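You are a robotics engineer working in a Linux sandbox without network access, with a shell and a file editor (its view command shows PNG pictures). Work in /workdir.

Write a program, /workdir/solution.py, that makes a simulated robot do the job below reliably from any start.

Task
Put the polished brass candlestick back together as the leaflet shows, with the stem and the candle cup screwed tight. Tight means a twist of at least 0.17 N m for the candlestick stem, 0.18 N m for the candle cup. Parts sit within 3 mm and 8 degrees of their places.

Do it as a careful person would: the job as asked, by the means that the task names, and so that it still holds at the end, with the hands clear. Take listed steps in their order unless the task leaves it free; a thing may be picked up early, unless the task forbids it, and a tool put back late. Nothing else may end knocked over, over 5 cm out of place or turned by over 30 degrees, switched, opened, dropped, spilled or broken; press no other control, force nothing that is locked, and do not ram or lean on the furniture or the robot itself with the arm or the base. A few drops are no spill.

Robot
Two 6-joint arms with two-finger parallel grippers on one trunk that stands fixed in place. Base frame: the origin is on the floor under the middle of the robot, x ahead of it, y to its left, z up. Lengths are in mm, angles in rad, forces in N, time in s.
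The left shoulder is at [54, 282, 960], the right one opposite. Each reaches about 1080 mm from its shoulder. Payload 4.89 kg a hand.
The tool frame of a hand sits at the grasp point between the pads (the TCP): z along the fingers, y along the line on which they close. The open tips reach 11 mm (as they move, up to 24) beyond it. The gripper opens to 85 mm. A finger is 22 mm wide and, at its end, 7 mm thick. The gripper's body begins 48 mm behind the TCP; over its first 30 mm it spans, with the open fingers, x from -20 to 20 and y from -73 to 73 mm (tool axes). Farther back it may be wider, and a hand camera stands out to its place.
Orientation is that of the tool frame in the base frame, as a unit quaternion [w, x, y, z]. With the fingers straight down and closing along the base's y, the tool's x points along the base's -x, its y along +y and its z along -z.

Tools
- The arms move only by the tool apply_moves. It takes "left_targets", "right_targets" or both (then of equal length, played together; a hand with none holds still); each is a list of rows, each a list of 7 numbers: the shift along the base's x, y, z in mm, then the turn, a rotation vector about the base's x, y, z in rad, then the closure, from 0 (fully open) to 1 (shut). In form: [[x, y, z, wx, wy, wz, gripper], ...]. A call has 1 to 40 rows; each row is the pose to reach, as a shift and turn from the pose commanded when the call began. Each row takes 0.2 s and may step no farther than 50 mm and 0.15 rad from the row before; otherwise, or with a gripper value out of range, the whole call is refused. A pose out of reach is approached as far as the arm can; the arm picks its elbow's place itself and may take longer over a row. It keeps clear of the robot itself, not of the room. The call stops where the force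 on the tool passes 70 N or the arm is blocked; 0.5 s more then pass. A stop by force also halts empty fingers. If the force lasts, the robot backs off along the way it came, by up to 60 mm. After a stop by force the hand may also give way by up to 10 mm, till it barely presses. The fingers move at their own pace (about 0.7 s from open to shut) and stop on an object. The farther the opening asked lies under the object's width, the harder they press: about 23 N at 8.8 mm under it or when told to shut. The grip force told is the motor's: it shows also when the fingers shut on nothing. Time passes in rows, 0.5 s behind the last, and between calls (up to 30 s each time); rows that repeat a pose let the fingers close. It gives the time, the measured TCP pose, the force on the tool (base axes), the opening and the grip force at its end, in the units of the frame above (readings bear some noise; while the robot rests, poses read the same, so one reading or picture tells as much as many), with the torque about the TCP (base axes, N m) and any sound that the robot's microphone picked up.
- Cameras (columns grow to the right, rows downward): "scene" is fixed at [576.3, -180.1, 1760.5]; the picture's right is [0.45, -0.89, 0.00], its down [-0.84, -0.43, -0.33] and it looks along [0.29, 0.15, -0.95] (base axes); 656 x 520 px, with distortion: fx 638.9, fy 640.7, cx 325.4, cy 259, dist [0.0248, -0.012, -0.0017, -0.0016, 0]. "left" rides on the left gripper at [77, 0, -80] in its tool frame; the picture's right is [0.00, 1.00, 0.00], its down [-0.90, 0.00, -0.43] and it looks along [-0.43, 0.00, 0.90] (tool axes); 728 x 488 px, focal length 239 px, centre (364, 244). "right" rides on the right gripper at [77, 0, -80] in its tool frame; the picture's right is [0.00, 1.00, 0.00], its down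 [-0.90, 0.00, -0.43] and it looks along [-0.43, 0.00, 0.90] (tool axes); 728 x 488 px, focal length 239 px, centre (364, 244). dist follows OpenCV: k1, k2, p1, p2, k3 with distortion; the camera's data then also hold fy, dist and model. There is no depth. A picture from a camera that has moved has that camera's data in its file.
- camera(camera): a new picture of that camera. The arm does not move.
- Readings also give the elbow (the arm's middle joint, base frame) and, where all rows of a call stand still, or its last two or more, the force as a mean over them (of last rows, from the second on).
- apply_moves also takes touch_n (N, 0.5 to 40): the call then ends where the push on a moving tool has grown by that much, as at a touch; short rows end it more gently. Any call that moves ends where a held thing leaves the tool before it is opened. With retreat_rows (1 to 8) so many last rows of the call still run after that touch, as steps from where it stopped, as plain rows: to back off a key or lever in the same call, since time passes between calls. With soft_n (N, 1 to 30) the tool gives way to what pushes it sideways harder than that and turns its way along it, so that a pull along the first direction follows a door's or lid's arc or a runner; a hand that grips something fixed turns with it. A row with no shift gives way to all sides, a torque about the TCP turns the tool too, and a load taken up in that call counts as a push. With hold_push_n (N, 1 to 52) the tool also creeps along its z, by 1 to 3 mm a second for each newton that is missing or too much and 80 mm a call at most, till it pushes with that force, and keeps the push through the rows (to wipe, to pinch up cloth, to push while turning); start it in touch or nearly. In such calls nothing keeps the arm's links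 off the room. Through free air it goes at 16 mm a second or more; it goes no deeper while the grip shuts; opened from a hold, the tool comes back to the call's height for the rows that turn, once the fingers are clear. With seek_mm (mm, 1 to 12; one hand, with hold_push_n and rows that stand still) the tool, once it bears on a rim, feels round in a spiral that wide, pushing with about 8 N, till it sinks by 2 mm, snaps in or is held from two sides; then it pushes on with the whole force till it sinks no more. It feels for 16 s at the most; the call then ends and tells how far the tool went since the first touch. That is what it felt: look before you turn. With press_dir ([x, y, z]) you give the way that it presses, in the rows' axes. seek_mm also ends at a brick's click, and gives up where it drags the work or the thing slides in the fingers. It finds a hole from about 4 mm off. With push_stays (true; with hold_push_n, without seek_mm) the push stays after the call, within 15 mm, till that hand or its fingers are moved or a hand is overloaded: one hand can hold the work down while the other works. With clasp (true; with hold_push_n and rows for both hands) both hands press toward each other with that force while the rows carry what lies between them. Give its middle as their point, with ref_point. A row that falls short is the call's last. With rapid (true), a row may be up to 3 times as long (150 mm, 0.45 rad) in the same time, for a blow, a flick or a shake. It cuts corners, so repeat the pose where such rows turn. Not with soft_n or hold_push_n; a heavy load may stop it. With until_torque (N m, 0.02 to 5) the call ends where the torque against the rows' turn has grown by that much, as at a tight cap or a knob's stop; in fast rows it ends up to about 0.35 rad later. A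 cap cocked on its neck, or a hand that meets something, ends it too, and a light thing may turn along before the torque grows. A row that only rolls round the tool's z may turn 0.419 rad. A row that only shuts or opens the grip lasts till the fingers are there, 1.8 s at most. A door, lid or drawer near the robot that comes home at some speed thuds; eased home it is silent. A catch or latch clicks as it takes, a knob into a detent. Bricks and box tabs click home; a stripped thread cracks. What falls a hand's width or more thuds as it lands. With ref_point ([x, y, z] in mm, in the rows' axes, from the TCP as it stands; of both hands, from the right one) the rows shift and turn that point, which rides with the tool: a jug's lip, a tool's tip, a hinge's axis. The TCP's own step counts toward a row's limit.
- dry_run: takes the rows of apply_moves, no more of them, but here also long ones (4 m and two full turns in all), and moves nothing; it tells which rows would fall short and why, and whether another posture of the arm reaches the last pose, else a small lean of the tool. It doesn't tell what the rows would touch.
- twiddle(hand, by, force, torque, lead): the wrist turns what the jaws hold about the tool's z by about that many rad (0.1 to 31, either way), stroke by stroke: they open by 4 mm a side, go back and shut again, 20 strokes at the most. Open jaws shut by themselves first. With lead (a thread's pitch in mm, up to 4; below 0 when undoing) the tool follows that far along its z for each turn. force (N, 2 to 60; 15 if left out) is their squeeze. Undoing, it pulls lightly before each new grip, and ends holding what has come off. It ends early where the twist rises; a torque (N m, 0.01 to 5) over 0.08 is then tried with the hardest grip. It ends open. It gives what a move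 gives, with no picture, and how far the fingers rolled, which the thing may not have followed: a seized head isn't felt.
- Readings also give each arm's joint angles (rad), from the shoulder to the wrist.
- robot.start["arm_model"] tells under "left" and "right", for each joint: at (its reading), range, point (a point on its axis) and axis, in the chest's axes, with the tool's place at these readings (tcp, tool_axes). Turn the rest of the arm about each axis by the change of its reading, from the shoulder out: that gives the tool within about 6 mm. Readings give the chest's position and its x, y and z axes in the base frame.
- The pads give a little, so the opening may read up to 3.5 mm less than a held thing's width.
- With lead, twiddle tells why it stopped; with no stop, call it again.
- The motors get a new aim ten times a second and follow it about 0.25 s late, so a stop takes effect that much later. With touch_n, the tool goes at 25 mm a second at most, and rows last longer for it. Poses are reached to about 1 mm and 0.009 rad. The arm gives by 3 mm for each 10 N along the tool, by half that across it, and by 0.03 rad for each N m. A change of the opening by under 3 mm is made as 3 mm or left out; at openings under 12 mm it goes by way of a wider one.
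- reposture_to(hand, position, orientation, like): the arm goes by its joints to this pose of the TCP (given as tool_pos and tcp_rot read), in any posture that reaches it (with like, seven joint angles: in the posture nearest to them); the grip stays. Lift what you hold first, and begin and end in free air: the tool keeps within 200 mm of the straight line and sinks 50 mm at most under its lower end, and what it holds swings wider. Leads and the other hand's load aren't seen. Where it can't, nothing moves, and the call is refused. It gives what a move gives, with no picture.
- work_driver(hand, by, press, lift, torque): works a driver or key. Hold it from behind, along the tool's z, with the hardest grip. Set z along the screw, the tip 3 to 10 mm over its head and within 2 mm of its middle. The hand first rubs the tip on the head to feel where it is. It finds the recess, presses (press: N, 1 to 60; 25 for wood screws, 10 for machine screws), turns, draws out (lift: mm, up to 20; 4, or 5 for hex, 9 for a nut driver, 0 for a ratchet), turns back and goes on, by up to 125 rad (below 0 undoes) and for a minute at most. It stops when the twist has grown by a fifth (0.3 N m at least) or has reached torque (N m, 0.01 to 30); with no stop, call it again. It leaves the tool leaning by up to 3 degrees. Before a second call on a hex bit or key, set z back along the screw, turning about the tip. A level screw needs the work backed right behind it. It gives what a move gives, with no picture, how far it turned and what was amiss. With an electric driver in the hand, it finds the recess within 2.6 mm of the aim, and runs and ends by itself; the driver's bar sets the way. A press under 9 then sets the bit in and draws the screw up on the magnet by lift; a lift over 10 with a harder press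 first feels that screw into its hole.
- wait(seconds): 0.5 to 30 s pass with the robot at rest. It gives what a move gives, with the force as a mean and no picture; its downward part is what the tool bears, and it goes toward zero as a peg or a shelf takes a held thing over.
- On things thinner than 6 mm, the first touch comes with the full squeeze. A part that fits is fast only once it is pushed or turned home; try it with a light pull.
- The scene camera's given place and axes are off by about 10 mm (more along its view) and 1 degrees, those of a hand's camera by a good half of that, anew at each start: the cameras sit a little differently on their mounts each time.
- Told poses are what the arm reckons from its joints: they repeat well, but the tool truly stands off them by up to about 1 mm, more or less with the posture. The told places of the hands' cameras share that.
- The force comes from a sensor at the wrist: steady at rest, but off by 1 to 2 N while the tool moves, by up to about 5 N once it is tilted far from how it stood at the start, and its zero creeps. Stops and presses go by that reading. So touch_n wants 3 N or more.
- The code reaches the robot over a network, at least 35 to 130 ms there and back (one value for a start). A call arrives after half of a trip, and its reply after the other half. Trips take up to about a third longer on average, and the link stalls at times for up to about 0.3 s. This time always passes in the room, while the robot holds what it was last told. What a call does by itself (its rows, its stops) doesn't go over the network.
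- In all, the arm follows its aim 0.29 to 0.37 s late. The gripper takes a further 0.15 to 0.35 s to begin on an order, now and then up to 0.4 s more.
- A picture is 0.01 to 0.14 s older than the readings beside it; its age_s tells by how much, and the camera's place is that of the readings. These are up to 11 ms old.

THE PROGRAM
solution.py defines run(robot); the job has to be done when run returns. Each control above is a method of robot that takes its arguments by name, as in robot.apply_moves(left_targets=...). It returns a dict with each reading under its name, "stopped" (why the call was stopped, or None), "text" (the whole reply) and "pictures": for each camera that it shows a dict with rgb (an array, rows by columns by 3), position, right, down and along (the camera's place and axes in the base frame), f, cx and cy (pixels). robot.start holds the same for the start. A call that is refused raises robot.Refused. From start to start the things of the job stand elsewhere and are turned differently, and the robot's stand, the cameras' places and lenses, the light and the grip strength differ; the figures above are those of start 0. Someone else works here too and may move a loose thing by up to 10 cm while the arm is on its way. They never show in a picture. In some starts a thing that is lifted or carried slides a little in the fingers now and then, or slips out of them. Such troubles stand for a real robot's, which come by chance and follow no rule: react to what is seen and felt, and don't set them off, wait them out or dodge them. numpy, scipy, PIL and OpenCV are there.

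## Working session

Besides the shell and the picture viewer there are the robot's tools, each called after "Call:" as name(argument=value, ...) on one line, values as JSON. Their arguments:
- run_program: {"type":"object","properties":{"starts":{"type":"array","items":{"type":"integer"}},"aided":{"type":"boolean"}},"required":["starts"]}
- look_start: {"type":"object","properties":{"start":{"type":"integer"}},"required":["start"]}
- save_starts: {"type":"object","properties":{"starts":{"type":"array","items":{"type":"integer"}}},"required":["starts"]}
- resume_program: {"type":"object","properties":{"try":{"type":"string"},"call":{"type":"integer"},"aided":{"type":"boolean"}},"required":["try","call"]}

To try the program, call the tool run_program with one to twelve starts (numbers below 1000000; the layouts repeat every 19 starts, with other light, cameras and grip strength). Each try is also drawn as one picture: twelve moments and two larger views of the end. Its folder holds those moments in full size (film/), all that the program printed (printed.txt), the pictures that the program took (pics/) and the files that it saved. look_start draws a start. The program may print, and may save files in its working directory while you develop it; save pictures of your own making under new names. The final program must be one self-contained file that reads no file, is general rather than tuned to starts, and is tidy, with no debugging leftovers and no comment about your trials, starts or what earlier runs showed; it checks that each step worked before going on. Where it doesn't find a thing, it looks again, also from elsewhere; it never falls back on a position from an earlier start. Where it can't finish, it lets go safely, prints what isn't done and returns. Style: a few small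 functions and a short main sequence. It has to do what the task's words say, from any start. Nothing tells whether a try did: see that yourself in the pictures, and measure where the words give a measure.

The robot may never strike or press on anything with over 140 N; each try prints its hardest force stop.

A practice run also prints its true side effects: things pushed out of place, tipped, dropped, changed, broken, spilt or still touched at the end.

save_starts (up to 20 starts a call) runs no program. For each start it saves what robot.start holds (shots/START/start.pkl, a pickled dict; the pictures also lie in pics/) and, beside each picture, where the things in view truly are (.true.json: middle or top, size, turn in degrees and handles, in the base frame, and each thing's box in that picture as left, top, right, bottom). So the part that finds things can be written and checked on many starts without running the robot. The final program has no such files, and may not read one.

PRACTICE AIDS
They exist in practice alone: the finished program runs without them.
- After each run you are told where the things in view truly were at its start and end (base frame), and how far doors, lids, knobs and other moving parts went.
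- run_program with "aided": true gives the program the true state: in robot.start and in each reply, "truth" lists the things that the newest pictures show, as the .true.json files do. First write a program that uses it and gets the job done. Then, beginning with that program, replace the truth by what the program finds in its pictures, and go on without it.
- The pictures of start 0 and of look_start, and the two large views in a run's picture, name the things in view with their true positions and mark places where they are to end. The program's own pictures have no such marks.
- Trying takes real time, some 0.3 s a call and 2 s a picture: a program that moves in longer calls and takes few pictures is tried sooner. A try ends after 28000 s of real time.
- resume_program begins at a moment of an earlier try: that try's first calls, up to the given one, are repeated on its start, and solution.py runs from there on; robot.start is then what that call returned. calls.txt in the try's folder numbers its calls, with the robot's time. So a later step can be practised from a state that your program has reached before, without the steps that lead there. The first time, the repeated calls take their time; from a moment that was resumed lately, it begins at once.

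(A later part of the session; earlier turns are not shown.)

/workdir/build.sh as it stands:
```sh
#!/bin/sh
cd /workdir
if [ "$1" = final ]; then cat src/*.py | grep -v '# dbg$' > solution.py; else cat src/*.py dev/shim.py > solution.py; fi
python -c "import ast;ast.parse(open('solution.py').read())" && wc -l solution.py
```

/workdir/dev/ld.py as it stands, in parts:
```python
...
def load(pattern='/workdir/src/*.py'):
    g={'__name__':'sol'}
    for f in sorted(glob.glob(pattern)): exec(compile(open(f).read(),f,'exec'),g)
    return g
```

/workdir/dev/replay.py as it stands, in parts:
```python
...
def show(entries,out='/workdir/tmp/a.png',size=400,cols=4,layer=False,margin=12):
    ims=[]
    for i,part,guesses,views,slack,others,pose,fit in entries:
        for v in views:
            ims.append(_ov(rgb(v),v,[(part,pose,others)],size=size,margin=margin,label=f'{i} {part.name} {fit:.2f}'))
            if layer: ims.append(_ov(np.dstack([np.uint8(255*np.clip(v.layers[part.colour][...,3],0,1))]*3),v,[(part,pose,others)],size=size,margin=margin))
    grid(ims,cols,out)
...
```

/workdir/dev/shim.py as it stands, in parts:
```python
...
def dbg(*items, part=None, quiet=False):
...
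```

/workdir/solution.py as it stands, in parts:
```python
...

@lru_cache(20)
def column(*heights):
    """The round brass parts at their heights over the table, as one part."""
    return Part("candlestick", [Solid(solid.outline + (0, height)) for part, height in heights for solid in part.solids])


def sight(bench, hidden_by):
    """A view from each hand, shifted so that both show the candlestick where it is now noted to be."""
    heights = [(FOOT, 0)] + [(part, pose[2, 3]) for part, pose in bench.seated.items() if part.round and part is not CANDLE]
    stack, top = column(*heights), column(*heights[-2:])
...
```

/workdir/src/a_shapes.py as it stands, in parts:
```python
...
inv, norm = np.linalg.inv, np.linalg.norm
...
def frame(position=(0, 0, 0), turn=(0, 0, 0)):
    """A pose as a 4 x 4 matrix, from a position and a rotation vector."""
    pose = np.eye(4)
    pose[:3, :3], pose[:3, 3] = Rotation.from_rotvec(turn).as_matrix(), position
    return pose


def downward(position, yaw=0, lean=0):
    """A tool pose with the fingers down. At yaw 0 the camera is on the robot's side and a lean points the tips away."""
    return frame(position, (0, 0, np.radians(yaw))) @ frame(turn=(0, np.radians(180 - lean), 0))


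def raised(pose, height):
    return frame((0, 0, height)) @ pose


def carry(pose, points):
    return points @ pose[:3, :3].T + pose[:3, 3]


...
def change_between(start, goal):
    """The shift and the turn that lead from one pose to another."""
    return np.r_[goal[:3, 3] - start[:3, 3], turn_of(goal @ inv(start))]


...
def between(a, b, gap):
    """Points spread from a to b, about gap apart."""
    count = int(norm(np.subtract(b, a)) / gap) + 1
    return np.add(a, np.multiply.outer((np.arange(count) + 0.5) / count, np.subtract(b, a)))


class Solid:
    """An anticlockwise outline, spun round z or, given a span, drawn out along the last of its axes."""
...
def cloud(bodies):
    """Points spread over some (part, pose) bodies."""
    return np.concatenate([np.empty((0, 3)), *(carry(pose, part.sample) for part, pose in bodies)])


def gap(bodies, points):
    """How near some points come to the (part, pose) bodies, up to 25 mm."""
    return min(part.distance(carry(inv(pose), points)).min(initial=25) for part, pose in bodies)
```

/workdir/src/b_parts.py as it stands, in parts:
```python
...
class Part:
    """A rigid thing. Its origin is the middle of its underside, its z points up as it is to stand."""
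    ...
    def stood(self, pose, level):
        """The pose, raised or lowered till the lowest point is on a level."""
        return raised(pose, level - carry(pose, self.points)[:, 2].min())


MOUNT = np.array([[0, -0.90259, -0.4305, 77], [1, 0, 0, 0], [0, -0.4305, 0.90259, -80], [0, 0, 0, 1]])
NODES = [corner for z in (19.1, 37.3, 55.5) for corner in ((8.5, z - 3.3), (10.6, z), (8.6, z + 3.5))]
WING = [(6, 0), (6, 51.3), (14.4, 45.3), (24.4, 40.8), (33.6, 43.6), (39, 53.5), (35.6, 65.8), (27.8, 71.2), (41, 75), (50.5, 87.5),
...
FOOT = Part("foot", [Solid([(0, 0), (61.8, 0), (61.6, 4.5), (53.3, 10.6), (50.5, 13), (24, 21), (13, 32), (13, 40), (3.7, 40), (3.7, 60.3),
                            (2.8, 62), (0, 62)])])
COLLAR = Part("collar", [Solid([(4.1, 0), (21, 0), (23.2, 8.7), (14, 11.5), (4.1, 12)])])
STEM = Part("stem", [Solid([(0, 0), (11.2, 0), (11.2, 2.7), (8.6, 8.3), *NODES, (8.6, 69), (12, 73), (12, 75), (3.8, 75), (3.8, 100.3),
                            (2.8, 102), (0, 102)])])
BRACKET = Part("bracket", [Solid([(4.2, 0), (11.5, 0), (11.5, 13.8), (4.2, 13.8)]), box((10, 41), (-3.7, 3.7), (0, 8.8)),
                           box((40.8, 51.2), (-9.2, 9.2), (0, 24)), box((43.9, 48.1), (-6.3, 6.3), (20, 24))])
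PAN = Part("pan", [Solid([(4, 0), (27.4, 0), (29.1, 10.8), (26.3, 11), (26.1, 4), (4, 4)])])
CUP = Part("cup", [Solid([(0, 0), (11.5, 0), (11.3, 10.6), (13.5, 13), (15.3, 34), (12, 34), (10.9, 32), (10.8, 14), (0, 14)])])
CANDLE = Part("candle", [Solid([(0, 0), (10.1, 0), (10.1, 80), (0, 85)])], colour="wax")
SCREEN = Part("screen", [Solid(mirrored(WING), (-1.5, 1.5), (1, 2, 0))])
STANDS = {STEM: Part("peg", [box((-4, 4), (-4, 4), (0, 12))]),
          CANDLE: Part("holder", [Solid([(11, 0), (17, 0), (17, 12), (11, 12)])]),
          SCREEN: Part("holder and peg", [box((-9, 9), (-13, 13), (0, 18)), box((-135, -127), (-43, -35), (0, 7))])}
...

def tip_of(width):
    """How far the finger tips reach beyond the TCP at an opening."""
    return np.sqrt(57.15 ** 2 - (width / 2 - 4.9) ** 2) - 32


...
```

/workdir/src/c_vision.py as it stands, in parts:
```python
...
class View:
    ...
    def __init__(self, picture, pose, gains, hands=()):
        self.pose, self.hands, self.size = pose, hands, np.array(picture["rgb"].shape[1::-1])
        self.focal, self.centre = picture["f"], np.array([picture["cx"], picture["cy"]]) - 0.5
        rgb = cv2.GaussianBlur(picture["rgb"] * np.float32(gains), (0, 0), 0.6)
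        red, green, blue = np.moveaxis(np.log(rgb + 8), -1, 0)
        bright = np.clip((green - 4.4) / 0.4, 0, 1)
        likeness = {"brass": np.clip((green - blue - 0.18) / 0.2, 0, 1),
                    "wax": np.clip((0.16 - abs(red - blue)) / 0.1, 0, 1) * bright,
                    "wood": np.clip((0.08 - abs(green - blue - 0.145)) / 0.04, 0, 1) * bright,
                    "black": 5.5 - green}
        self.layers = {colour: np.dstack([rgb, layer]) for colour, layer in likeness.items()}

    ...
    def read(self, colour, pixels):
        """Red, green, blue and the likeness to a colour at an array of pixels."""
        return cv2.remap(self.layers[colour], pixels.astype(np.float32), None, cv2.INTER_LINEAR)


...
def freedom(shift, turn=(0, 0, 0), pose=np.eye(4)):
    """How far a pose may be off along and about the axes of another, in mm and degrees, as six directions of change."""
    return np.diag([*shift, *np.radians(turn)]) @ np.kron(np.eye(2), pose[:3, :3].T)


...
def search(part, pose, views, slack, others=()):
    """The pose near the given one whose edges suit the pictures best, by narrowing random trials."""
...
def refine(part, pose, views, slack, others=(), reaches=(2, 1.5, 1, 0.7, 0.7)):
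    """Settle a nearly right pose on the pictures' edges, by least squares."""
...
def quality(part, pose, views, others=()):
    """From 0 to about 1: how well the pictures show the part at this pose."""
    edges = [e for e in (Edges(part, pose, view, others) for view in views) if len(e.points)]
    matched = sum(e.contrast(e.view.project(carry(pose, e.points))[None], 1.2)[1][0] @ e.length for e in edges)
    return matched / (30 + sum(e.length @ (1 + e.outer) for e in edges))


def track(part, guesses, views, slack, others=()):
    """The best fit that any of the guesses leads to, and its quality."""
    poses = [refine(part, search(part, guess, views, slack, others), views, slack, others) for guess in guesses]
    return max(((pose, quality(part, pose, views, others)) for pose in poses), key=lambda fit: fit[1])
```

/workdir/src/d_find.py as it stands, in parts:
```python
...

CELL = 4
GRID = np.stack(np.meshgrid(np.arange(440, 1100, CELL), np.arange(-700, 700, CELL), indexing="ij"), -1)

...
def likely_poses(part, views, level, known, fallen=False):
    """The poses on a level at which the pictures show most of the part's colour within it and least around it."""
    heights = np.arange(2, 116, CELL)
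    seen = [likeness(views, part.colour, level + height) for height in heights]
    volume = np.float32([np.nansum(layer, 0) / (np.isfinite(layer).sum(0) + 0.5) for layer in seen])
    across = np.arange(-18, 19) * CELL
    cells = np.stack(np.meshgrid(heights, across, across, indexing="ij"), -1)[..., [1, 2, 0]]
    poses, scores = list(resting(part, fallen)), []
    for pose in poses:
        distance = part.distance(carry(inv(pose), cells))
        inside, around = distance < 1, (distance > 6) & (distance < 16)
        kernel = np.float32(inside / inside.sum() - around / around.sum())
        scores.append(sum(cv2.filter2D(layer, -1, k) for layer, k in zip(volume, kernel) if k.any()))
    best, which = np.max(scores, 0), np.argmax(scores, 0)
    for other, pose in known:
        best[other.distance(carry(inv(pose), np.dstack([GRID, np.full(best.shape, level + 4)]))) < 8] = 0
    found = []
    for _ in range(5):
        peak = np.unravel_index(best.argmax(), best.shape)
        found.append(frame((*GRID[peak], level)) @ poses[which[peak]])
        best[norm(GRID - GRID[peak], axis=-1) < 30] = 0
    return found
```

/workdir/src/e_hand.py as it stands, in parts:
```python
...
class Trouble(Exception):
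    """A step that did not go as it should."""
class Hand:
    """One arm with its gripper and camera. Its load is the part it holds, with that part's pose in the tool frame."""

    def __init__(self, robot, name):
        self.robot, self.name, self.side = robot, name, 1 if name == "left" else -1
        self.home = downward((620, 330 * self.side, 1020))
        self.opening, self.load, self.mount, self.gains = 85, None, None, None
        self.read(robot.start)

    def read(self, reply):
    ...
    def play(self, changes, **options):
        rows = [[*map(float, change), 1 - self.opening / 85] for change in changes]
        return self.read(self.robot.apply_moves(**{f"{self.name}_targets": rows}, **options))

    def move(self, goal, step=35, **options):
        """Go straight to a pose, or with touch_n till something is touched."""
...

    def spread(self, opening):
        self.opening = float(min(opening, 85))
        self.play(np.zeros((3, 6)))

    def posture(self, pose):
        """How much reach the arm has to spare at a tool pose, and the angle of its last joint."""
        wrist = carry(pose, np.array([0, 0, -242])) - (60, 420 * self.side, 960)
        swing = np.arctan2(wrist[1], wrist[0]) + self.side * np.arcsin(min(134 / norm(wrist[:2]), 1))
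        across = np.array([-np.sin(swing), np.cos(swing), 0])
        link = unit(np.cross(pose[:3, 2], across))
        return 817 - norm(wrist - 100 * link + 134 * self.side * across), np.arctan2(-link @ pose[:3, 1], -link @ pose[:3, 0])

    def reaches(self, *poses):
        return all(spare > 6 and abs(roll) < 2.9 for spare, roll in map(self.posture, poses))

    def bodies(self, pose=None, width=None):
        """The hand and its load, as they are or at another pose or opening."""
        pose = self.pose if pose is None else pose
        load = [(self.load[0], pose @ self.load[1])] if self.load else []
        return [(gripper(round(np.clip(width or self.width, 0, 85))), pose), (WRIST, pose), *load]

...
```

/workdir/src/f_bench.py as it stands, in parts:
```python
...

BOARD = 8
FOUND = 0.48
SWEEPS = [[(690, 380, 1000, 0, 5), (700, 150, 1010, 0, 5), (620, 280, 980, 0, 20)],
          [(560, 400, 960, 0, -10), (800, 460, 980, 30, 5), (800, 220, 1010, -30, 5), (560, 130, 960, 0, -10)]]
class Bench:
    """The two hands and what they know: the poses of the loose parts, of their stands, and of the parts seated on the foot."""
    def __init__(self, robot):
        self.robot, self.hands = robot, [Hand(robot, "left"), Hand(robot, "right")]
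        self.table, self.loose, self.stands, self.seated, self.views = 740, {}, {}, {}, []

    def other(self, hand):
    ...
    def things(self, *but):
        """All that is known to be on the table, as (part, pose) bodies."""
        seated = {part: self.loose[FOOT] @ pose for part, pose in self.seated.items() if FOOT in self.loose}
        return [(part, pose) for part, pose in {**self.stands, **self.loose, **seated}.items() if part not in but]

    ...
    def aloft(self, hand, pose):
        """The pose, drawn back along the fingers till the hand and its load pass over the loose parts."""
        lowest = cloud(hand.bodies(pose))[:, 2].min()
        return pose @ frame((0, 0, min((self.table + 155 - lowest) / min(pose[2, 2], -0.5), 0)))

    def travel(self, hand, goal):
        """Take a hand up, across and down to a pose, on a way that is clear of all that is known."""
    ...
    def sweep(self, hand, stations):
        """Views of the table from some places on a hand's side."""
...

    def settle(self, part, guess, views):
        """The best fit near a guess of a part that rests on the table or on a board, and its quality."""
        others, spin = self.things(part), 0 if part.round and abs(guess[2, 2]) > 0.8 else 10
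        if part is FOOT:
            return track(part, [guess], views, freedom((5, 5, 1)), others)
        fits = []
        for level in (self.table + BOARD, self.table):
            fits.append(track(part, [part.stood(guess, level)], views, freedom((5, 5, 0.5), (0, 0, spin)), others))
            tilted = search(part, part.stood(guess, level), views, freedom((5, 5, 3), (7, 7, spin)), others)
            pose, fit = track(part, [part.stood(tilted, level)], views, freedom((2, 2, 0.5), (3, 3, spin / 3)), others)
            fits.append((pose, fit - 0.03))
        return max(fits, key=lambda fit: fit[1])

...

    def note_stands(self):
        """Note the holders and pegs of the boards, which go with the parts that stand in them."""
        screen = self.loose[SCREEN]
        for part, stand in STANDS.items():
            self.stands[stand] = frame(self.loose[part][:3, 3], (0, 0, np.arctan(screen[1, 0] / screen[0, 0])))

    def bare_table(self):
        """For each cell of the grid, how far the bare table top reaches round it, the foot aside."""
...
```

View /workdir/tmp/a.png

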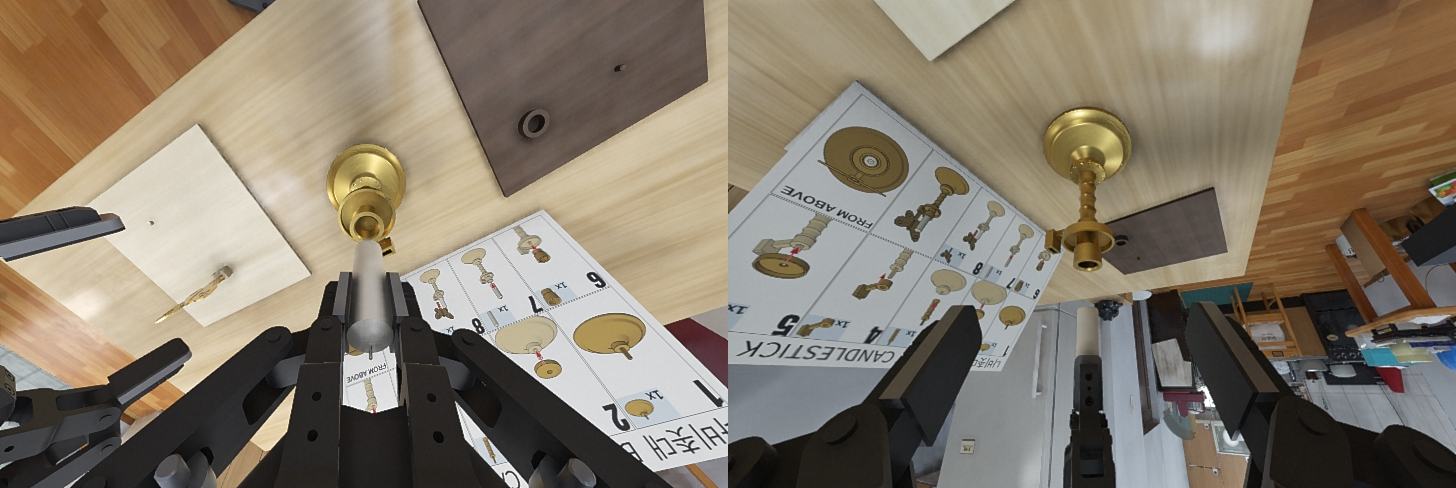

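```bash
cd /workdir && python - <<'E'
p='src/c_vision.py'; s=open(p).read()
s=s.replace('''        likeness = {"brass": np.clip((green - blue - 0.18) / 0.2, 0, 1),
                    "wax": np.clip((0.16 - abs(red - blue)) / 0.1, 0, 1) * bright,
''','''        brass = np.clip((green - blue - 0.18) / 0.2, 0, 1)
        likeness = {"brass": brass,
                    "wax": (1 - brass) * np.clip((green - 4) / 0.5, 0, 1),
                    "white": np.clip((0.16 - abs(red - blue)) / 0.1, 0, 1) * bright,
''')
open(p,'w').write(s)
p='src/d_find.py'; s=open(p).read()
s=s.replace("likeness(views, part.colour, level + height)",'likeness(views, "white" if part is CANDLE else "brass", level + height)')
open(p,'w').write(s)
p='src/e_hand.py'; s=open(p).read()
s=s.replace('''"""One arm with its gripper and camera. Its load is the part it holds, with that part's pose in the tool frame."""''','''"""One arm with its gripper and camera, and the part it holds: its pose in the tool frame, and where it came from."""''')
s=s.replace("self.opening, self.load, self.mount, self.gains = 85, None, None, None","self.opening, self.mount, self.gains = 85, None, None\n        self.part = self.held = self.origin = None")
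s=s.replace("load = [(self.load[0], pose @ self.load[1])] if self.load else []","load = [(self.part, pose @ self.held)] if self.part else []")
s=s.replace('''    def spread(self, opening):''','''    def bring(self, pose, **options):
        """Move the held part to a pose."""
        return self.move(pose @ inv(self.held), **options)

    def spread(self, opening):''')
s=s.replace('''    def posture(self, pose):''','''    def back_off(self, height):
        """Draw back along the fingers, and then up, till the tips are at a height."""
        rise = height - cloud(self.bodies())[:, 2].min()
        if rise > 0:
            back = min(rise / max(-self.pose[2, 2], 0.01), 70)
            self.move(self.pose @ frame((0, 0, -back)))
            if rise + back * self.pose[2, 2] > 1:
                self.move(raised(self.pose, rise + back * self.pose[2, 2]))

    def posture(self, pose):''')
open(p,'w').write(s)

p='src/f_bench.py'; s=open(p).read()
a=s.index("    def settle(self"); b=s.index("    def note_stands")
s=s[:a]+'''    def column(self):
        """The foot and the round brass parts on it, each with its height."""
        return [(FOOT, 0)] + [(part, pose[2, 3]) for part, pose in self.seated.items() if part.round and part is not CANDLE]

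    def find(self, part, views, fallen):
        """Look for a part all over the table and the boards, and note its pose if the pictures show it well."""
        def nearest(pose):
            return sorted(views, key=lambda view: norm(view.pose[:3, 3] - pose[:3, 3]))[:4]

        shape, known = joined(*self.column()) if part is FOOT else part, self.things()
        fits = []
        for guess in likely_poses(part, views, self.table + BOARD / 2, self.things(*STANDS.values()), fallen):
            tilt = 0 if part is FOOT else 5
            fits.append((*track(shape, [guess], nearest(guess), freedom((5, 5, 5), (tilt, tilt, spin(part, guess))), known), guess))
        pose, fit, guess = max(fits, key=lambda fit: fit[1])
        if part is not FOOT:
            pose, fit = settle(part, guess, nearest(guess), self.table, known)
        dbg(" find", part.name, np.round([f[1] for f in fits], 2), pose, fit, part=part)  # dbg
        if fit > FOUND:
            self.loose[part] = pose
            self.table = pose[2, 3] if part is FOOT else self.table

    def survey(self):
        """Find anew all that is not seated, looking again from elsewhere for what does not show."""
        parts = [part for part in (FOOT, SCREEN, STEM, PAN, CANDLE, COLLAR, CUP, BRACKET) if part not in self.seated]
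        self.views, before = [], self.loose
        for stations in SWEEPS:
            self.views += [view for hand in self.hands for view in self.sweep(hand, stations)]
            self.loose = {} if self.loose is before else self.loose
            for fallen in (False, True):
                for part in parts[fallen:]:
                    if part not in self.loose:
                        self.find(part, self.views, fallen)
            missing = [part for part in parts if part not in self.loose]
            if FOOT in missing and FOOT in before:
                self.loose = before
            if not missing:
                return
        raise Trouble("not found: " + ", ".join(part.name for part in missing))

'''+s[b:]
open(p,'w').write(s)

p='src/d_find.py'; s=open(p).read()
s+='''

def spin(part, pose):
    """The leeway in degrees for a part's turn about the upright: none where such a turn does not show."""
    return 0 if part.round and abs(pose[2, 2]) > 0.8 else 10


def settle(part, guess, views, table, others):
    """The best fit near a guess of a part that rests on the table, on a board or askew on both, and its quality."""
    fits, turn = [], spin(part, guess)
    for level in (table + BOARD, table):
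        fits.append(track(part, [part.stood(guess, level)], views, freedom((5, 5, 0.5), (0, 0, turn)), others))
        tilted = search(part, part.stood(guess, level), views, freedom((5, 5, 3), (7, 7, turn)), others)
        pose, fit = track(part, [part.stood(tilted, level)], views, freedom((2, 2, 0.5), (3, 3, turn / 3)), others)
        fits.append((pose, fit - 0.03))
    return max(fits, key=lambda fit: fit[1])
'''
s=s.replace("CELL = 4\n","BOARD = 8\nCELL = 4\n")
open(p,'w').write(s)
p='src/f_bench.py'; s=open(p).read()
s=s.replace("BOARD = 8\n","")
open(p,'w').write(s)

p='src/b_parts.py'; s=open(p).read()
s=s.replace('''

def tip_of(width):''','''

@lru_cache(20)
def joined(*layers):
    """Round parts on one axis, each given with its height, as one part."""
    return Part("candlestick", [Solid(solid.outline + (0, height)) for part, height in layers for solid in part.solids])


def tip_of(width):''')
s=s.replace('''        return raised(pose, level - carry(pose, self.points)[:, 2].min())
''','''        return raised(pose, level - carry(pose, self.points)[:, 2].min())

    def top(self, pose):
        return carry(pose, self.points)[:, 2].max()
''')
open(p,'w').write(s)
E
cat > src/g_steps.py <<'E'


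# ---------------------------------------------------------------- choosing a grip

# A grip: the point between the pads, the part's width there, how far the tips reach past the point,
# the tool's possible yaws, and what it costs beside the others.
Grip = namedtuple("Grip", "point width bite yaws cost", defaults=(range(0, 360, 15), 0))
# A step: the part, its height over the table when seated, how far it slides on, how much of that is thread, and its grips.
Step = namedtuple("Step", "part height depth thread grips")
SLIDE_FOOT = Step(FOOT, 0, 0, 0, [Grip((0, 0, 52), 7.4, 8)])
STEPS = [Step(COLLAR, 40, 22, 0, [Grip((0, 0, 8.7), 45, 7.3)]),
         Step(STEM, 52, 10, 5, [Grip((0, 0, 62), 23, 22)]),
         Step(BRACKET, 127, 27, 0, [Grip((26, 0, 6.5), 7.4, 5, (0, 180)), Grip((0, 0, 9), 23, 7, cost=30)]),
         Step(PAN, 141, 13, 0, [Grip((0, 0, 8), 57, 6.6)]),
         Step(CUP, 145, 9, 5, [Grip((0, 0, 28), 30, 14)]),
         Step(CANDLE, 159, 20, 0, [Grip((0, 0, 60), 20, 20)]),
         Step(SCREEN, 131, 20, 0, [Grip((0, 0, 92), 3, 14, (90, 270))])]
HOVER = 45
TIGHT = 0.26


def seats(bench, step):
    """The poses in which a part may end, with the screen on the far side as in the leaflet."""
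    foot = bench.loose[FOOT]
    if step.part is SCREEN:
        socket = foot @ bench.seated[BRACKET] @ frame((46, 0, 4))
        return [socket, socket @ frame(turn=(0, 0, np.pi))]
    return [foot @ frame((0, 0, step.height), (0, 0, np.radians(yaw))) for yaw in (range(0, 360, 15) if step.part.round else [4])]


def nearest_seat(bench, step, pose):
    return min(seats(bench, step), key=lambda seat: norm(change_between(pose, seat)[3:]))


def awkwardness(hand, tool):
    """What a tool pose costs by turning the camera away from its own shoulder."""
    return 10 * (1 - tool[:2, 0] @ (-0.92, 0.39 * hand.side))


def best_seat(bench, hand, step, held, width):
    """What the handiest seat for a part held so costs, and that seat."""
    if step is SLIDE_FOOT:
        return 0, None
    points = cloud([(part, pose) for part, pose in bench.things() if part is FOOT or part in bench.seated])
    for seat in sorted(seats(bench, step), key=lambda seat: awkwardness(hand, seat @ inv(held))):
        tool = seat @ inv(held)
        if hand.reaches(tool, raised(tool, step.depth + HOVER)):
            bodies = hand.bodies(tool, width + 14)[:2]
            if gap(bodies, points) > 1 and cloud(bodies)[:, 2].min() > bench.table + 20:
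                return awkwardness(hand, tool), seat
    return np.inf, None


def grasps(step, pose):
    """Tool poses that grip a part with the jaws level and the tips clear of what it rests on, with their grips and leans."""
    part = step.part
    if part.round:
        pose = pose @ frame(turn=(0, 0, np.arctan2(pose[2, 1], pose[2, 0])))
    floor = pose if pose[2, 2] > 0.8 else frame((0, 0, carry(pose, part.points)[:, 2].min()))
    for grip in step.grips:
        for yaw in grip.yaws:
            for lean in (0, 5, 10, 15, 20, 25, 30, -15, 45, 60, -60, -90):
                tool = pose @ downward(grip.point, yaw, lean)
                over = inv(floor) @ tool
                bite = min(grip.bite, (over[2, 3] - 11 * abs(over[2, 0]) - 1.4) / max(-over[2, 2], 0.1))
                if abs(tool[2, 1]) < 0.12 and tool[2, 2] < -0.64 and bite > 2:
                    yield tool @ frame((0, 0, bite - tip_of(grip.width))), grip, lean


def plan_grasp(bench, step):
    """The hand, tool pose, grip and opening that take a loose part best, unlike those that failed."""
    part, pose, plans = step.part, bench.loose[step.part], []
    for tool, grip, lean in grasps(step, pose):
        for hand in bench.hands:
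            cost = grip.cost + abs(lean) + awkwardness(hand, tool) + 0.02 * abs(tool[1, 3] - 420 * hand.side)
            cost += sum(40 * (tool[:3, 1] @ failed[:3, 1]) ** 8 for failed in bench.failed)
            plans += [(cost + extra, hand, tool, grip, min(grip.width + play, 85)) for play, extra in ((24, 0), (12, 8))]
    points = cloud(bench.things(part, STANDS.get(part)))
    points = points[norm(points[:, :2] - pose[:2, 3], axis=1) < 200]
    least, best = np.inf, None
    for cost, hand, tool, grip, opening in sorted(plans, key=lambda plan: plan[0]):
        lifted = raised(tool, 30)
        if cost > least or not hand.reaches(tool, lifted) or not hand.reaches(bench.aloft(hand, lifted)):
            continue
        way = [body for back in (0, 25, 50, 90) for body in hand.bodies(tool @ frame((0, 0, -back)), opening)]
        room = gap(way + hand.bodies(tool, grip.width), points)
        if room > 1 and gap(way, cloud([(part, pose)])) > 2 and cloud(way)[:, 2].min() > bench.table:
            cost += 4 * max(12 - room, 0) + best_seat(bench, hand, step, inv(tool) @ pose, grip.width)[0]
            if cost < least:
                least, best = cost, (hand, tool, grip, opening)
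    if not best:
        raise Trouble(f"no grip fits the {part.name} where it is")
    dbg("plan", part.name, best[0].name, least, best[2].width, best[3], best[1])  # dbg
    return best


# ---------------------------------------------------------------- watching the candlestick

def watch(bench, hand, step):
    """Set a hand where its camera sees the top of the candlestick from the side, and past the fingers that hold a part."""
    other = bench.other(hand)
    points = cloud(bench.things() + [body for down in (0, 40, 80) for body in other.bodies(raised(other.pose, -down))])
    stations = [bench.loose[FOOT] @ frame(turn=(0, 0, np.radians(-bearing * hand.side))) for bearing in (70, 55, 85, 40, 100)]
    if other.part:
        stations.sort(key=lambda station: abs(abs(station[:3, 0] @ other.pose[:3, 1]) - 0.75))
    for distance in (135, 165, 200):
        for station in stations:
            pose = station @ downward((-distance, 0, max(step.height + step.depth + 90, 190)), 0, 35)
            if hand.reaches(pose) and gap(hand.bodies(pose, 85), points) > 24:
                hand.opening = 85
                return bench.travel(hand, pose)
    raise Trouble("the candlestick cannot be watched from the side")


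def sight(bench, *hidden_by):
    """A view from each hand, shifted so that both show the candlestick where it is now noted to be."""
    layers = bench.column()
    whole, top = joined(*layers), joined(*layers[-2:])
    others = [*hidden_by, *bench.things(*(part for part, _ in layers))]
    views = [bench.view(hand) for hand in bench.hands]
    foot, fit = track(whole, [bench.loose[FOOT]], views, freedom((4, 4, 0.7)), others)
    dbg("  stack", foot, fit, part=FOOT)  # dbg
    if fit < FOUND - 0.1:
        raise Trouble("the foot is no longer where it was")
    bench.loose[FOOT] = foot
    for view in views:
        seen = refine(top, refine(whole, foot, [view], freedom((1, 1, 1)), others), [view], freedom((0.4, 0.4, 0.4)), others)
        view.pose = foot @ inv(seen) @ view.pose
    return views


def measure_held(bench, hand):
    """See how a part now sits in the fingers, where it may have slid or turned."""
    part, pose = hand.part, hand.pose @ hand.held
    views = sight(bench, (part, pose))
    guesses = [raised(pose, -slide) for slide in np.arange(0, np.ptp(part.points[:, 2]) / 2, 8)]
    pose, fit = track(part, guesses, views, freedom((2, 1, 4), (1.5, 5, 1.5), hand.pose), bench.things())
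    dbg("  load", part.name, pose, fit, change_between(hand.pose @ hand.held, pose) * (1, 1, 1, 57, 57, 57), part=part)  # dbg
    if fit < FOUND / 2:
        raise Trouble(f"the {part.name} does not show in the fingers")
    hand.held = inv(hand.pose) @ pose


def inspect(bench, step):
    """See where a part has come to rest on the candlestick, and tell how far that is from its seat."""
    part, seat = step.part, seats(bench, step)[0]
    bench.loose[part] = raised(seat, step.thread)
    for hand in sorted(bench.hands, key=lambda hand: norm(hand.pose[:2, 3] - seat[:2, 3])):
        watch(bench, hand, step)
    views = sight(bench)
    del bench.loose[part]
    guesses = [raised(seats(bench, step)[0], height) for height in np.arange(0, step.depth + 1, 5)]
    pose, fit = track(part, guesses, views, freedom((1, 1, 2), (2, 4, spin(part, seat) / 2)), bench.things())
    dbg("  seen", part.name, pose, fit, change_between(seat, pose) * (1, 1, 1, 57, 57, 57), part=part)  # dbg
    if fit < (FOUND / 2 if part is CANDLE else FOUND - 0.08):
        raise Trouble(f"the {part.name} does not show on the candlestick")
    bench.loose[part] = pose
    if part is CANDLE:
        bracket = bench.loose[FOOT] @ bench.seated[BRACKET]
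        bracket, fit = track(BRACKET, [bracket], views, freedom((0.3, 0.3, 0.3), (0.5, 0.5, 8)), bench.things(BRACKET))
        dbg("  bracket", bracket, fit, part=BRACKET)  # dbg
        bench.seated[BRACKET] = inv(bench.loose[FOOT]) @ bracket
    return off_seat(bench, step)


def off_seat(bench, step):
    return norm((bench.loose[step.part] - seats(bench, step)[0])[:3, 3])


# ---------------------------------------------------------------- the steps

def take(bench, step):
    """Close a hand on a loose part, looking twice on the way down."""
    part = step.part
    hand, tool, grip, opening = plan_grasp(bench, step)
    hold, views = inv(bench.loose[part]) @ tool, []
    bench.travel(bench.other(hand), bench.other(hand).home)
    hand.opening = 85
    bench.travel(hand, bench.aloft(hand, raised(tool, 30)))
    for back in (40, 20):
        views.append(bench.view(hand))
        pose, others = bench.loose[part], bench.things(part)
        tilt = 0 if part is FOOT else 1
        pose, fit = track(part, [pose], views, freedom((4, 4, 0.4), (tilt, tilt, spin(part, pose) / 2)), others)
        dbg(" look", part.name, pose, fit, quality(part, pose, views[-1:], others), part=part)  # dbg
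        if quality(part, pose, views[-1:], others) < FOUND - 0.08:
            raise Trouble(f"the {part.name} is no longer where it was")
        bench.loose[part], hand.opening = pose, opening
        hand.move(pose @ hold @ frame((0, 0, -grip.bite - back)))
    bench.failed.append(pose @ hold)
    if hand.move(pose @ hold, step=4, touch_n=5):
        raise Trouble(f"a finger met something beside the {part.name}")
    hand.spread(0)
    dbg(" width", hand.width, hand.force)  # dbg
    if not -4 < hand.width - grip.width < 2.5:
        raise Trouble(f"the fingers did not close on the {part.name}")
    bench.failed.clear()
    hand.held = inv(hand.pose) @ pose
    return hand


def pick_up(bench, step):
    """Take a part, and lift it off its peg, out of its holder or off its board."""
    hand = take(bench, step)
    hand.part, hand.origin = step.part, bench.loose.pop(step.part)
    up = hand.origin[:3, 2] if hand.origin[2, 2] > 0.99 else np.array([0, 0, 1])
    hand.move(frame(30 * up) @ hand.pose, step=10)
    return hand


def let_go(hand, part):
    """Open a hand, and draw it back till its tips are over the part."""
    top, hand.part = part.top(hand.pose @ hand.held), None
    hand.spread(hand.width + 14)
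    hand.back_off(top + 20)


def bring_foot_near(bench):
    """Slide the foot over the bare table to where both hands can work over it."""
    start, room = bench.loose[FOOT][:2, 3], bench.bare_table()
    strain = sum(np.maximum(norm(GRID - (60, y), axis=-1) - reach, 0) for y, reach in ((420, 850), (-420, 815)))
    for goal in GRID.reshape(-1, 2)[np.argsort(strain + 0.2 * norm(GRID - start, axis=-1), axis=None)[:3000]]:
        way = room[tuple(np.int32((between(start, goal, CELL) - GRID[0, 0]) / CELL + 0.5).T)]
        if way[-1] > 76 and way.min() > 68:
            break
    else:
        return
    dbg("foot goal", start, goal)  # dbg
    if norm(goal - start) > 12:
        hand = take(bench, SLIDE_FOOT)
        hand.move(frame((*goal - bench.loose[FOOT][:2, 3], 0)) @ hand.pose, step=8)
        bench.loose[FOOT] = frame((*(hand.pose @ hand.held)[:2, 3], bench.table))
        let_go(hand, FOOT)


def put_on(bench, hand, step):
    """Line the held part up over its seat, lower it till it rests there, and let go."""
    seat = best_seat(bench, hand, step, hand.held, hand.width)[1]
    if seat is None:
        raise Trouble(f"the {step.part.name} cannot be brought over its seat")
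    bench.travel(hand, raised(seat, step.depth + HOVER) @ inv(hand.held))
    watch(bench, bench.other(hand), step)
    for _ in range(4):
        for height in (15, 4):
            measure_held(bench, hand)
            seat = nearest_seat(bench, step, hand.pose @ hand.held)
            hand.bring(raised(seat, step.depth + height), step=12)
        dbg("  at entry", change_between(hand.pose @ hand.held, raised(seat, step.depth + 4)) * (1, 1, 1, 57, 57, 57))  # dbg
        hand.bring(raised(seat, step.thread - 3), step=2, touch_n=5)
        dbg("  rest", change_between(seat, hand.pose @ hand.held) * (1, 1, 1, 57, 57, 57), hand.force)  # dbg
        if (hand.pose @ hand.held - seat)[2, 3] < step.thread + 3:
            return let_go(hand, step.part)
        hand.move(raised(hand.pose, step.depth + 25 - (hand.pose @ hand.held - seat)[2, 3]), step=10)
    raise Trouble(f"the {step.part.name} does not go on")


def tighten(bench, step):
    """Screw a part that stands on its thread down, till the twist rises."""
    grip, pose = step.grips[0], bench.loose[step.part]
    place = (*bench.loose[FOOT][:2, 3], pose[2, 3] + grip.point[2] - grip.bite + tip_of(grip.width))
    hand = max(bench.hands, key=lambda hand: hand.posture(downward(place))[0])
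    tool = downward(place, -23 * hand.side)
    bench.travel(bench.other(hand), bench.other(hand).home)
    hand.opening = grip.width + 20
    bench.travel(hand, raised(tool, step.part.top(pose) + 45 - place[2]))
    if hand.move(tool, step=5, touch_n=5):
        raise Trouble(f"a finger met the {step.part.name}")
    for _ in range(3):
        stopped = hand.read(bench.robot.twiddle(hand=hand.name, by=18, force=15, torque=TIGHT, lead=1.25)) or ""
        dbg("  twiddle", stopped, hand.pose, hand.force, hand.width)  # dbg
        if stopped:
            break
    hand.back_off(step.part.top(pose) + 20)
    if "torque asked" not in stopped:
        raise Trouble(f"the {step.part.name} does not get tight")


def assemble(bench, step):
    """Put a part on the candlestick, screw it tight if it has a thread, and see that it sits in its place."""
    part = step.part
    if off_seat(bench, step) > step.thread + 2.5:
        put_on(bench, pick_up(bench, step), step)
        if inspect(bench, step) > step.thread + 2.5:
            raise Trouble(f"the {part.name} has not gone down")
    if step.thread:
        tighten(bench, step)
        if inspect(bench, step) > 2:
            raise Trouble(f"the {part.name} is not screwed home")
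    pose = bench.loose.pop(part)
    bench.seated[part] = frame((0, 0, step.height), (0, 0, 0 if part.round else np.arctan2(pose[1, 0], pose[0, 0])))
    if part is SCREEN:
        bench.seated[part] = inv(bench.loose[FOOT]) @ pose


def clear_hands(bench):
    """Set what is still held back where it came from, and take both hands away."""
    for hand in sorted(bench.hands, key=lambda hand: hand.part is not None):
        hand.play(np.zeros((2, 6)))
        if hand.part and hand.width > 1.2:
            bench.travel(hand, raised(hand.origin, HOVER) @ inv(hand.held))
            hand.bring(raised(hand.origin, -3), step=3, touch_n=5)
            let_go(hand, hand.part)
        elif hand.opening == 0:
            hand.part = None
            hand.spread(hand.width + 14)
        below = cloud(bench.things())
        hand.back_off(below[norm(below[:, :2] - hand.pose[:2, 3], axis=1) < 60, 2].max(initial=0) + 20)
        bench.travel(hand, hand.home)
        hand.spread(85)


def take_stock(bench, step):
    """After a mishap, find the part on the candlestick, or else find everything anew."""
    clear_hands(bench)
    pose = bench.loose.get(step.part)
    if step is not SLIDE_FOOT and (pose is None or off_seat(bench, step) < 40):
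        try:
            return inspect(bench, step)
        except Trouble:
            clear_hands(bench)
    bench.survey()


def persist(bench, step):
    """Do a step, taking stock and trying again when something goes wrong."""
    for attempt in range(7):
        try:
            if attempt:
                take_stock(bench, step)
            return bring_foot_near(bench) if step is SLIDE_FOOT else assemble(bench, step)
        except Trouble as trouble:
            dbg("TROUBLE", trouble)  # dbg
            print(f"{step.part.name}: {trouble}")
    raise Trouble(f"the {step.part.name} could not be put in its place")


def run(robot):
    bench = Bench(robot)
    try:
        bench.survey()
        bench.note_stands()
        for step in [SLIDE_FOOT, *STEPS]:
            persist(bench, step)
    except Trouble as trouble:
        print(f"Stopped: {trouble}. Not done:", ", ".join(step.part.name for step in STEPS if step.part not in bench.seated))
    clear_hands(bench)
E
python - <<'E'
p='/workdir/src/f_bench.py'; s=open(p).read()
s=s.replace("        self.table, self.loose, self.stands, self.seated, self.views = 740, {}, {}, {}, []\n","        self.table, self.loose, self.stands, self.seated = 740, {}, {}, {}\n        self.views, self.failed = [], []\n")
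open(p,'w').write(s)
E
./build.sh
```

```text
1014 solution.py
```

Call:
run_program(starts=[13,0,7,4], aided=true)

```text
start 13: the program ran to its end; ended at 655 s after 222 calls; force stops 0; side effects: none; picture: runs/013_start13/film.png
truly, at the start (base frame, mm): candlestick foot middle [744.0, -35.0, 771.0], turned 120.0 degrees; lotus collar middle [695.0, 342.0, 754.0], turned -122.0 degrees; screen bracket middle [638.0, -297.0, 760.0], turned -77.0 degrees; drip pan middle [613.0, 348.0, 753.0], turned 105.0 degrees; altar candle middle [778.0, 206.0, 790.0], turned -84.0 degrees; butterfly screen middle [751.0, -335.0, 804.0], turned -90.0 degrees; candlestick stem middle [767.0, 315.0, 799.0], turned -84.0 degrees; candle cup middle [703.0, -357.0, 765.0], turned -84.0 degrees; second candlestick board middle [694.0, -335.0, 753.0], turned -90.0 degrees; first candlestick board middle [711.0, 269.0, 750.0], turned -84.0 degrees
truly, at the end (base frame, mm): candlestick foot middle [744.0, -36.0, 771.0], turned 120.0 degrees; lotus collar middle [745.0, -36.0, 786.0], turned -123.0 degrees; screen bracket middle [763.0, -35.0, 879.0], turned -90.0 degrees; drip pan middle [745.0, -36.0, 886.0], turned 97.0 degrees; altar candle middle [744.0, -35.0, 942.0], turned -84.0 degrees; butterfly screen middle [789.0, -35.0, 927.0], turned -93.0 degrees; candlestick stem middle [744.0, -36.0, 843.0], turned -96.0 degrees; candle cup middle [744.0, -36.0, 902.0], turned -68.0 degrees; second candlestick board middle [694.0, -335.0, 753.0], turned -90.0 degrees; first candlestick board middle [711.0, 269.0, 750.0], turned -84.0 degrees

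start 0: the program ran to its end; ended at 84 s after 40 calls; force stops 0; side effects: none; picture: runs/013_start0/film.png
truly, at the start (base frame, mm): candlestick foot middle [803.0, -89.0, 771.0], turned 121.0 degrees; lotus collar middle [847.0, 82.0, 754.0], turned -129.0 degrees; screen bracket middle [835.0, -313.0, 760.0], turned 86.0 degrees; drip pan middle [731.0, 163.0, 751.0], turned 161.0 degrees; altar candle middle [945.0, 135.0, 790.0], turned -87.0 degrees; butterfly screen middle [898.0, -349.0, 804.0], turned -88.0 degrees; candlestick stem middle [940.0, 245.0, 799.0], turned -87.0 degrees; candle cup middle [815.0, -477.0, 765.0], turned 30.0 degrees; second candlestick board middle [842.0, -351.0, 753.0], turned -88.0 degrees; first candlestick board middle [882.0, 202.0, 750.0], turned -87.0 degrees
truly, at the end (base frame, mm): candlestick foot middle [803.0, -89.0, 771.0], turned 121.0 degrees; lotus collar middle [847.0, 82.0, 754.0], turned -129.0 degrees; screen bracket middle [835.0, -313.0, 760.0], turned 86.0 degrees; drip pan middle [731.0, 163.0, 751.0], turned 161.0 degrees; altar candle middle [945.0, 135.0, 790.0], turned -87.0 degrees; butterfly screen middle [898.0, -349.0, 804.0], turned -88.0 degrees; candlestick stem middle [940.0, 245.0, 799.0], turned -87.0 degrees; candle cup middle [815.0, -477.0, 765.0], turned 30.0 degrees; second candlestick board middle [842.0, -351.0, 753.0], turned -88.0 degrees; first candlestick board middle [882.0, 202.0, 750.0], turned -87.0 degrees
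Stopped: not found: candle. Not done: collar, stem, bracket, pan, cup, candle, screen

start 7: the program ran to its end; ended at 85 s after 40 calls; force stops 0; side effects: none; picture: runs/013_start7/film.png
truly, at the start (base frame, mm): candlestick foot middle [874.0, -193.0, 771.0], turned 117.0 degrees; lotus collar middle [760.0, 106.0, 754.0], turned 132.0 degrees; screen bracket middle [770.0, -422.0, 760.0], turned -2.0 degrees; drip pan middle [788.0, 280.0, 753.0], turned 134.0 degrees; altar candle middle [869.0, 137.0, 790.0], turned -96.0 degrees; butterfly screen middle [832.0, -448.0, 804.0], turned -84.0 degrees; candlestick stem middle [880.0, 247.0, 799.0], turned -96.0 degrees; candle cup middle [719.0, -554.0, 765.0], turned 166.0 degrees; second candlestick board middle [776.0, -454.0, 753.0], turned -84.0 degrees; first candlestick board middle [816.0, 213.0, 750.0], turned -96.0 degrees
truly, at the end (base frame, mm): candlestick foot middle [874.0, -193.0, 771.0], turned 117.0 degrees; lotus collar middle [760.0, 106.0, 754.0], turned 132.0 degrees; screen bracket middle [770.0, -422.0, 760.0], turned -2.0 degrees; drip pan middle [788.0, 280.0, 753.0], turned 134.0 degrees; altar candle middle [869.0, 137.0, 790.0], turned -96.0 degrees; butterfly screen middle [832.0, -448.0, 804.0], turned -84.0 degrees; candlestick stem middle [880.0, 247.0, 799.0], turned -96.0 degrees; candle cup middle [719.0, -554.0, 765.0], turned 166.0 degrees; second candlestick board middle [776.0, -454.0, 753.0], turned -84.0 degrees; first candlestick board middle [816.0, 213.0, 750.0], turned -96.0 degrees
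Stopped: not found: candle. Not done: collar, stem, bracket, pan, cup, candle, screen

start 4: the program ran to its end; ended at 637 s after 320 calls; force stops 0; side effects: none; picture: runs/013_start4/film.png
truly, at the start (base frame, mm): candlestick foot middle [809.0, -100.0, 771.0], turned -55.0 degrees; lotus collar middle [948.0, 46.0, 754.0], turned 11.0 degrees; screen bracket middle [763.0, -400.0, 760.0], turned 177.0 degrees; drip pan middle [723.0, 147.0, 753.0], turned 163.0 degrees; altar candle middle [901.0, 105.0, 790.0], turned -85.0 degrees; butterfly screen middle [853.0, -445.0, 804.0], turned -94.0 degrees; candlestick stem middle [891.0, 214.0, 799.0], turned -85.0 degrees; candle cup middle [863.0, -538.0, 765.0], turned 25.0 degrees; first candlestick board middle [835.0, 169.0, 750.0], turned -85.0 degrees; second candlestick board middle [796.0, -441.0, 753.0], turned -94.0 degrees
truly, at the end (base frame, mm): candlestick foot middle [759.0, -66.0, 771.0], turned -54.0 degrees; lotus collar middle [963.0, 42.0, 753.0], turned 4.0 degrees; screen bracket middle [763.0, -400.0, 760.0], turned 177.0 degrees; drip pan middle [723.0, 148.0, 753.0], turned 163.0 degrees; altar candle middle [901.0, 106.0, 790.0], turned -85.0 degrees; butterfly screen middle [853.0, -445.0, 804.0], turned -94.0 degrees; candlestick stem middle [891.0, 215.0, 799.0], turned -85.0 degrees; candle cup middle [863.0, -538.0, 765.0], turned 25.0 degrees; second candlestick board middle [796.0, -441.0, 753.0], turned -94.0 degrees; first candlestick board middle [835.0, 170.0, 750.0], turned -85.0 degrees
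collar: the collar is no longer where it was
collar: the collar is no longer where it was
collar: the collar is no longer where it was
collar: the collar is no longer where it was
collar: the collar is no longer where it was
collar: the fingers did not close on the collar
collar: the collar is no longer where it was
Stopped: the collar could not be put in its place. Not done: collar, stem, bracket, pan, cup, candle, screen
```

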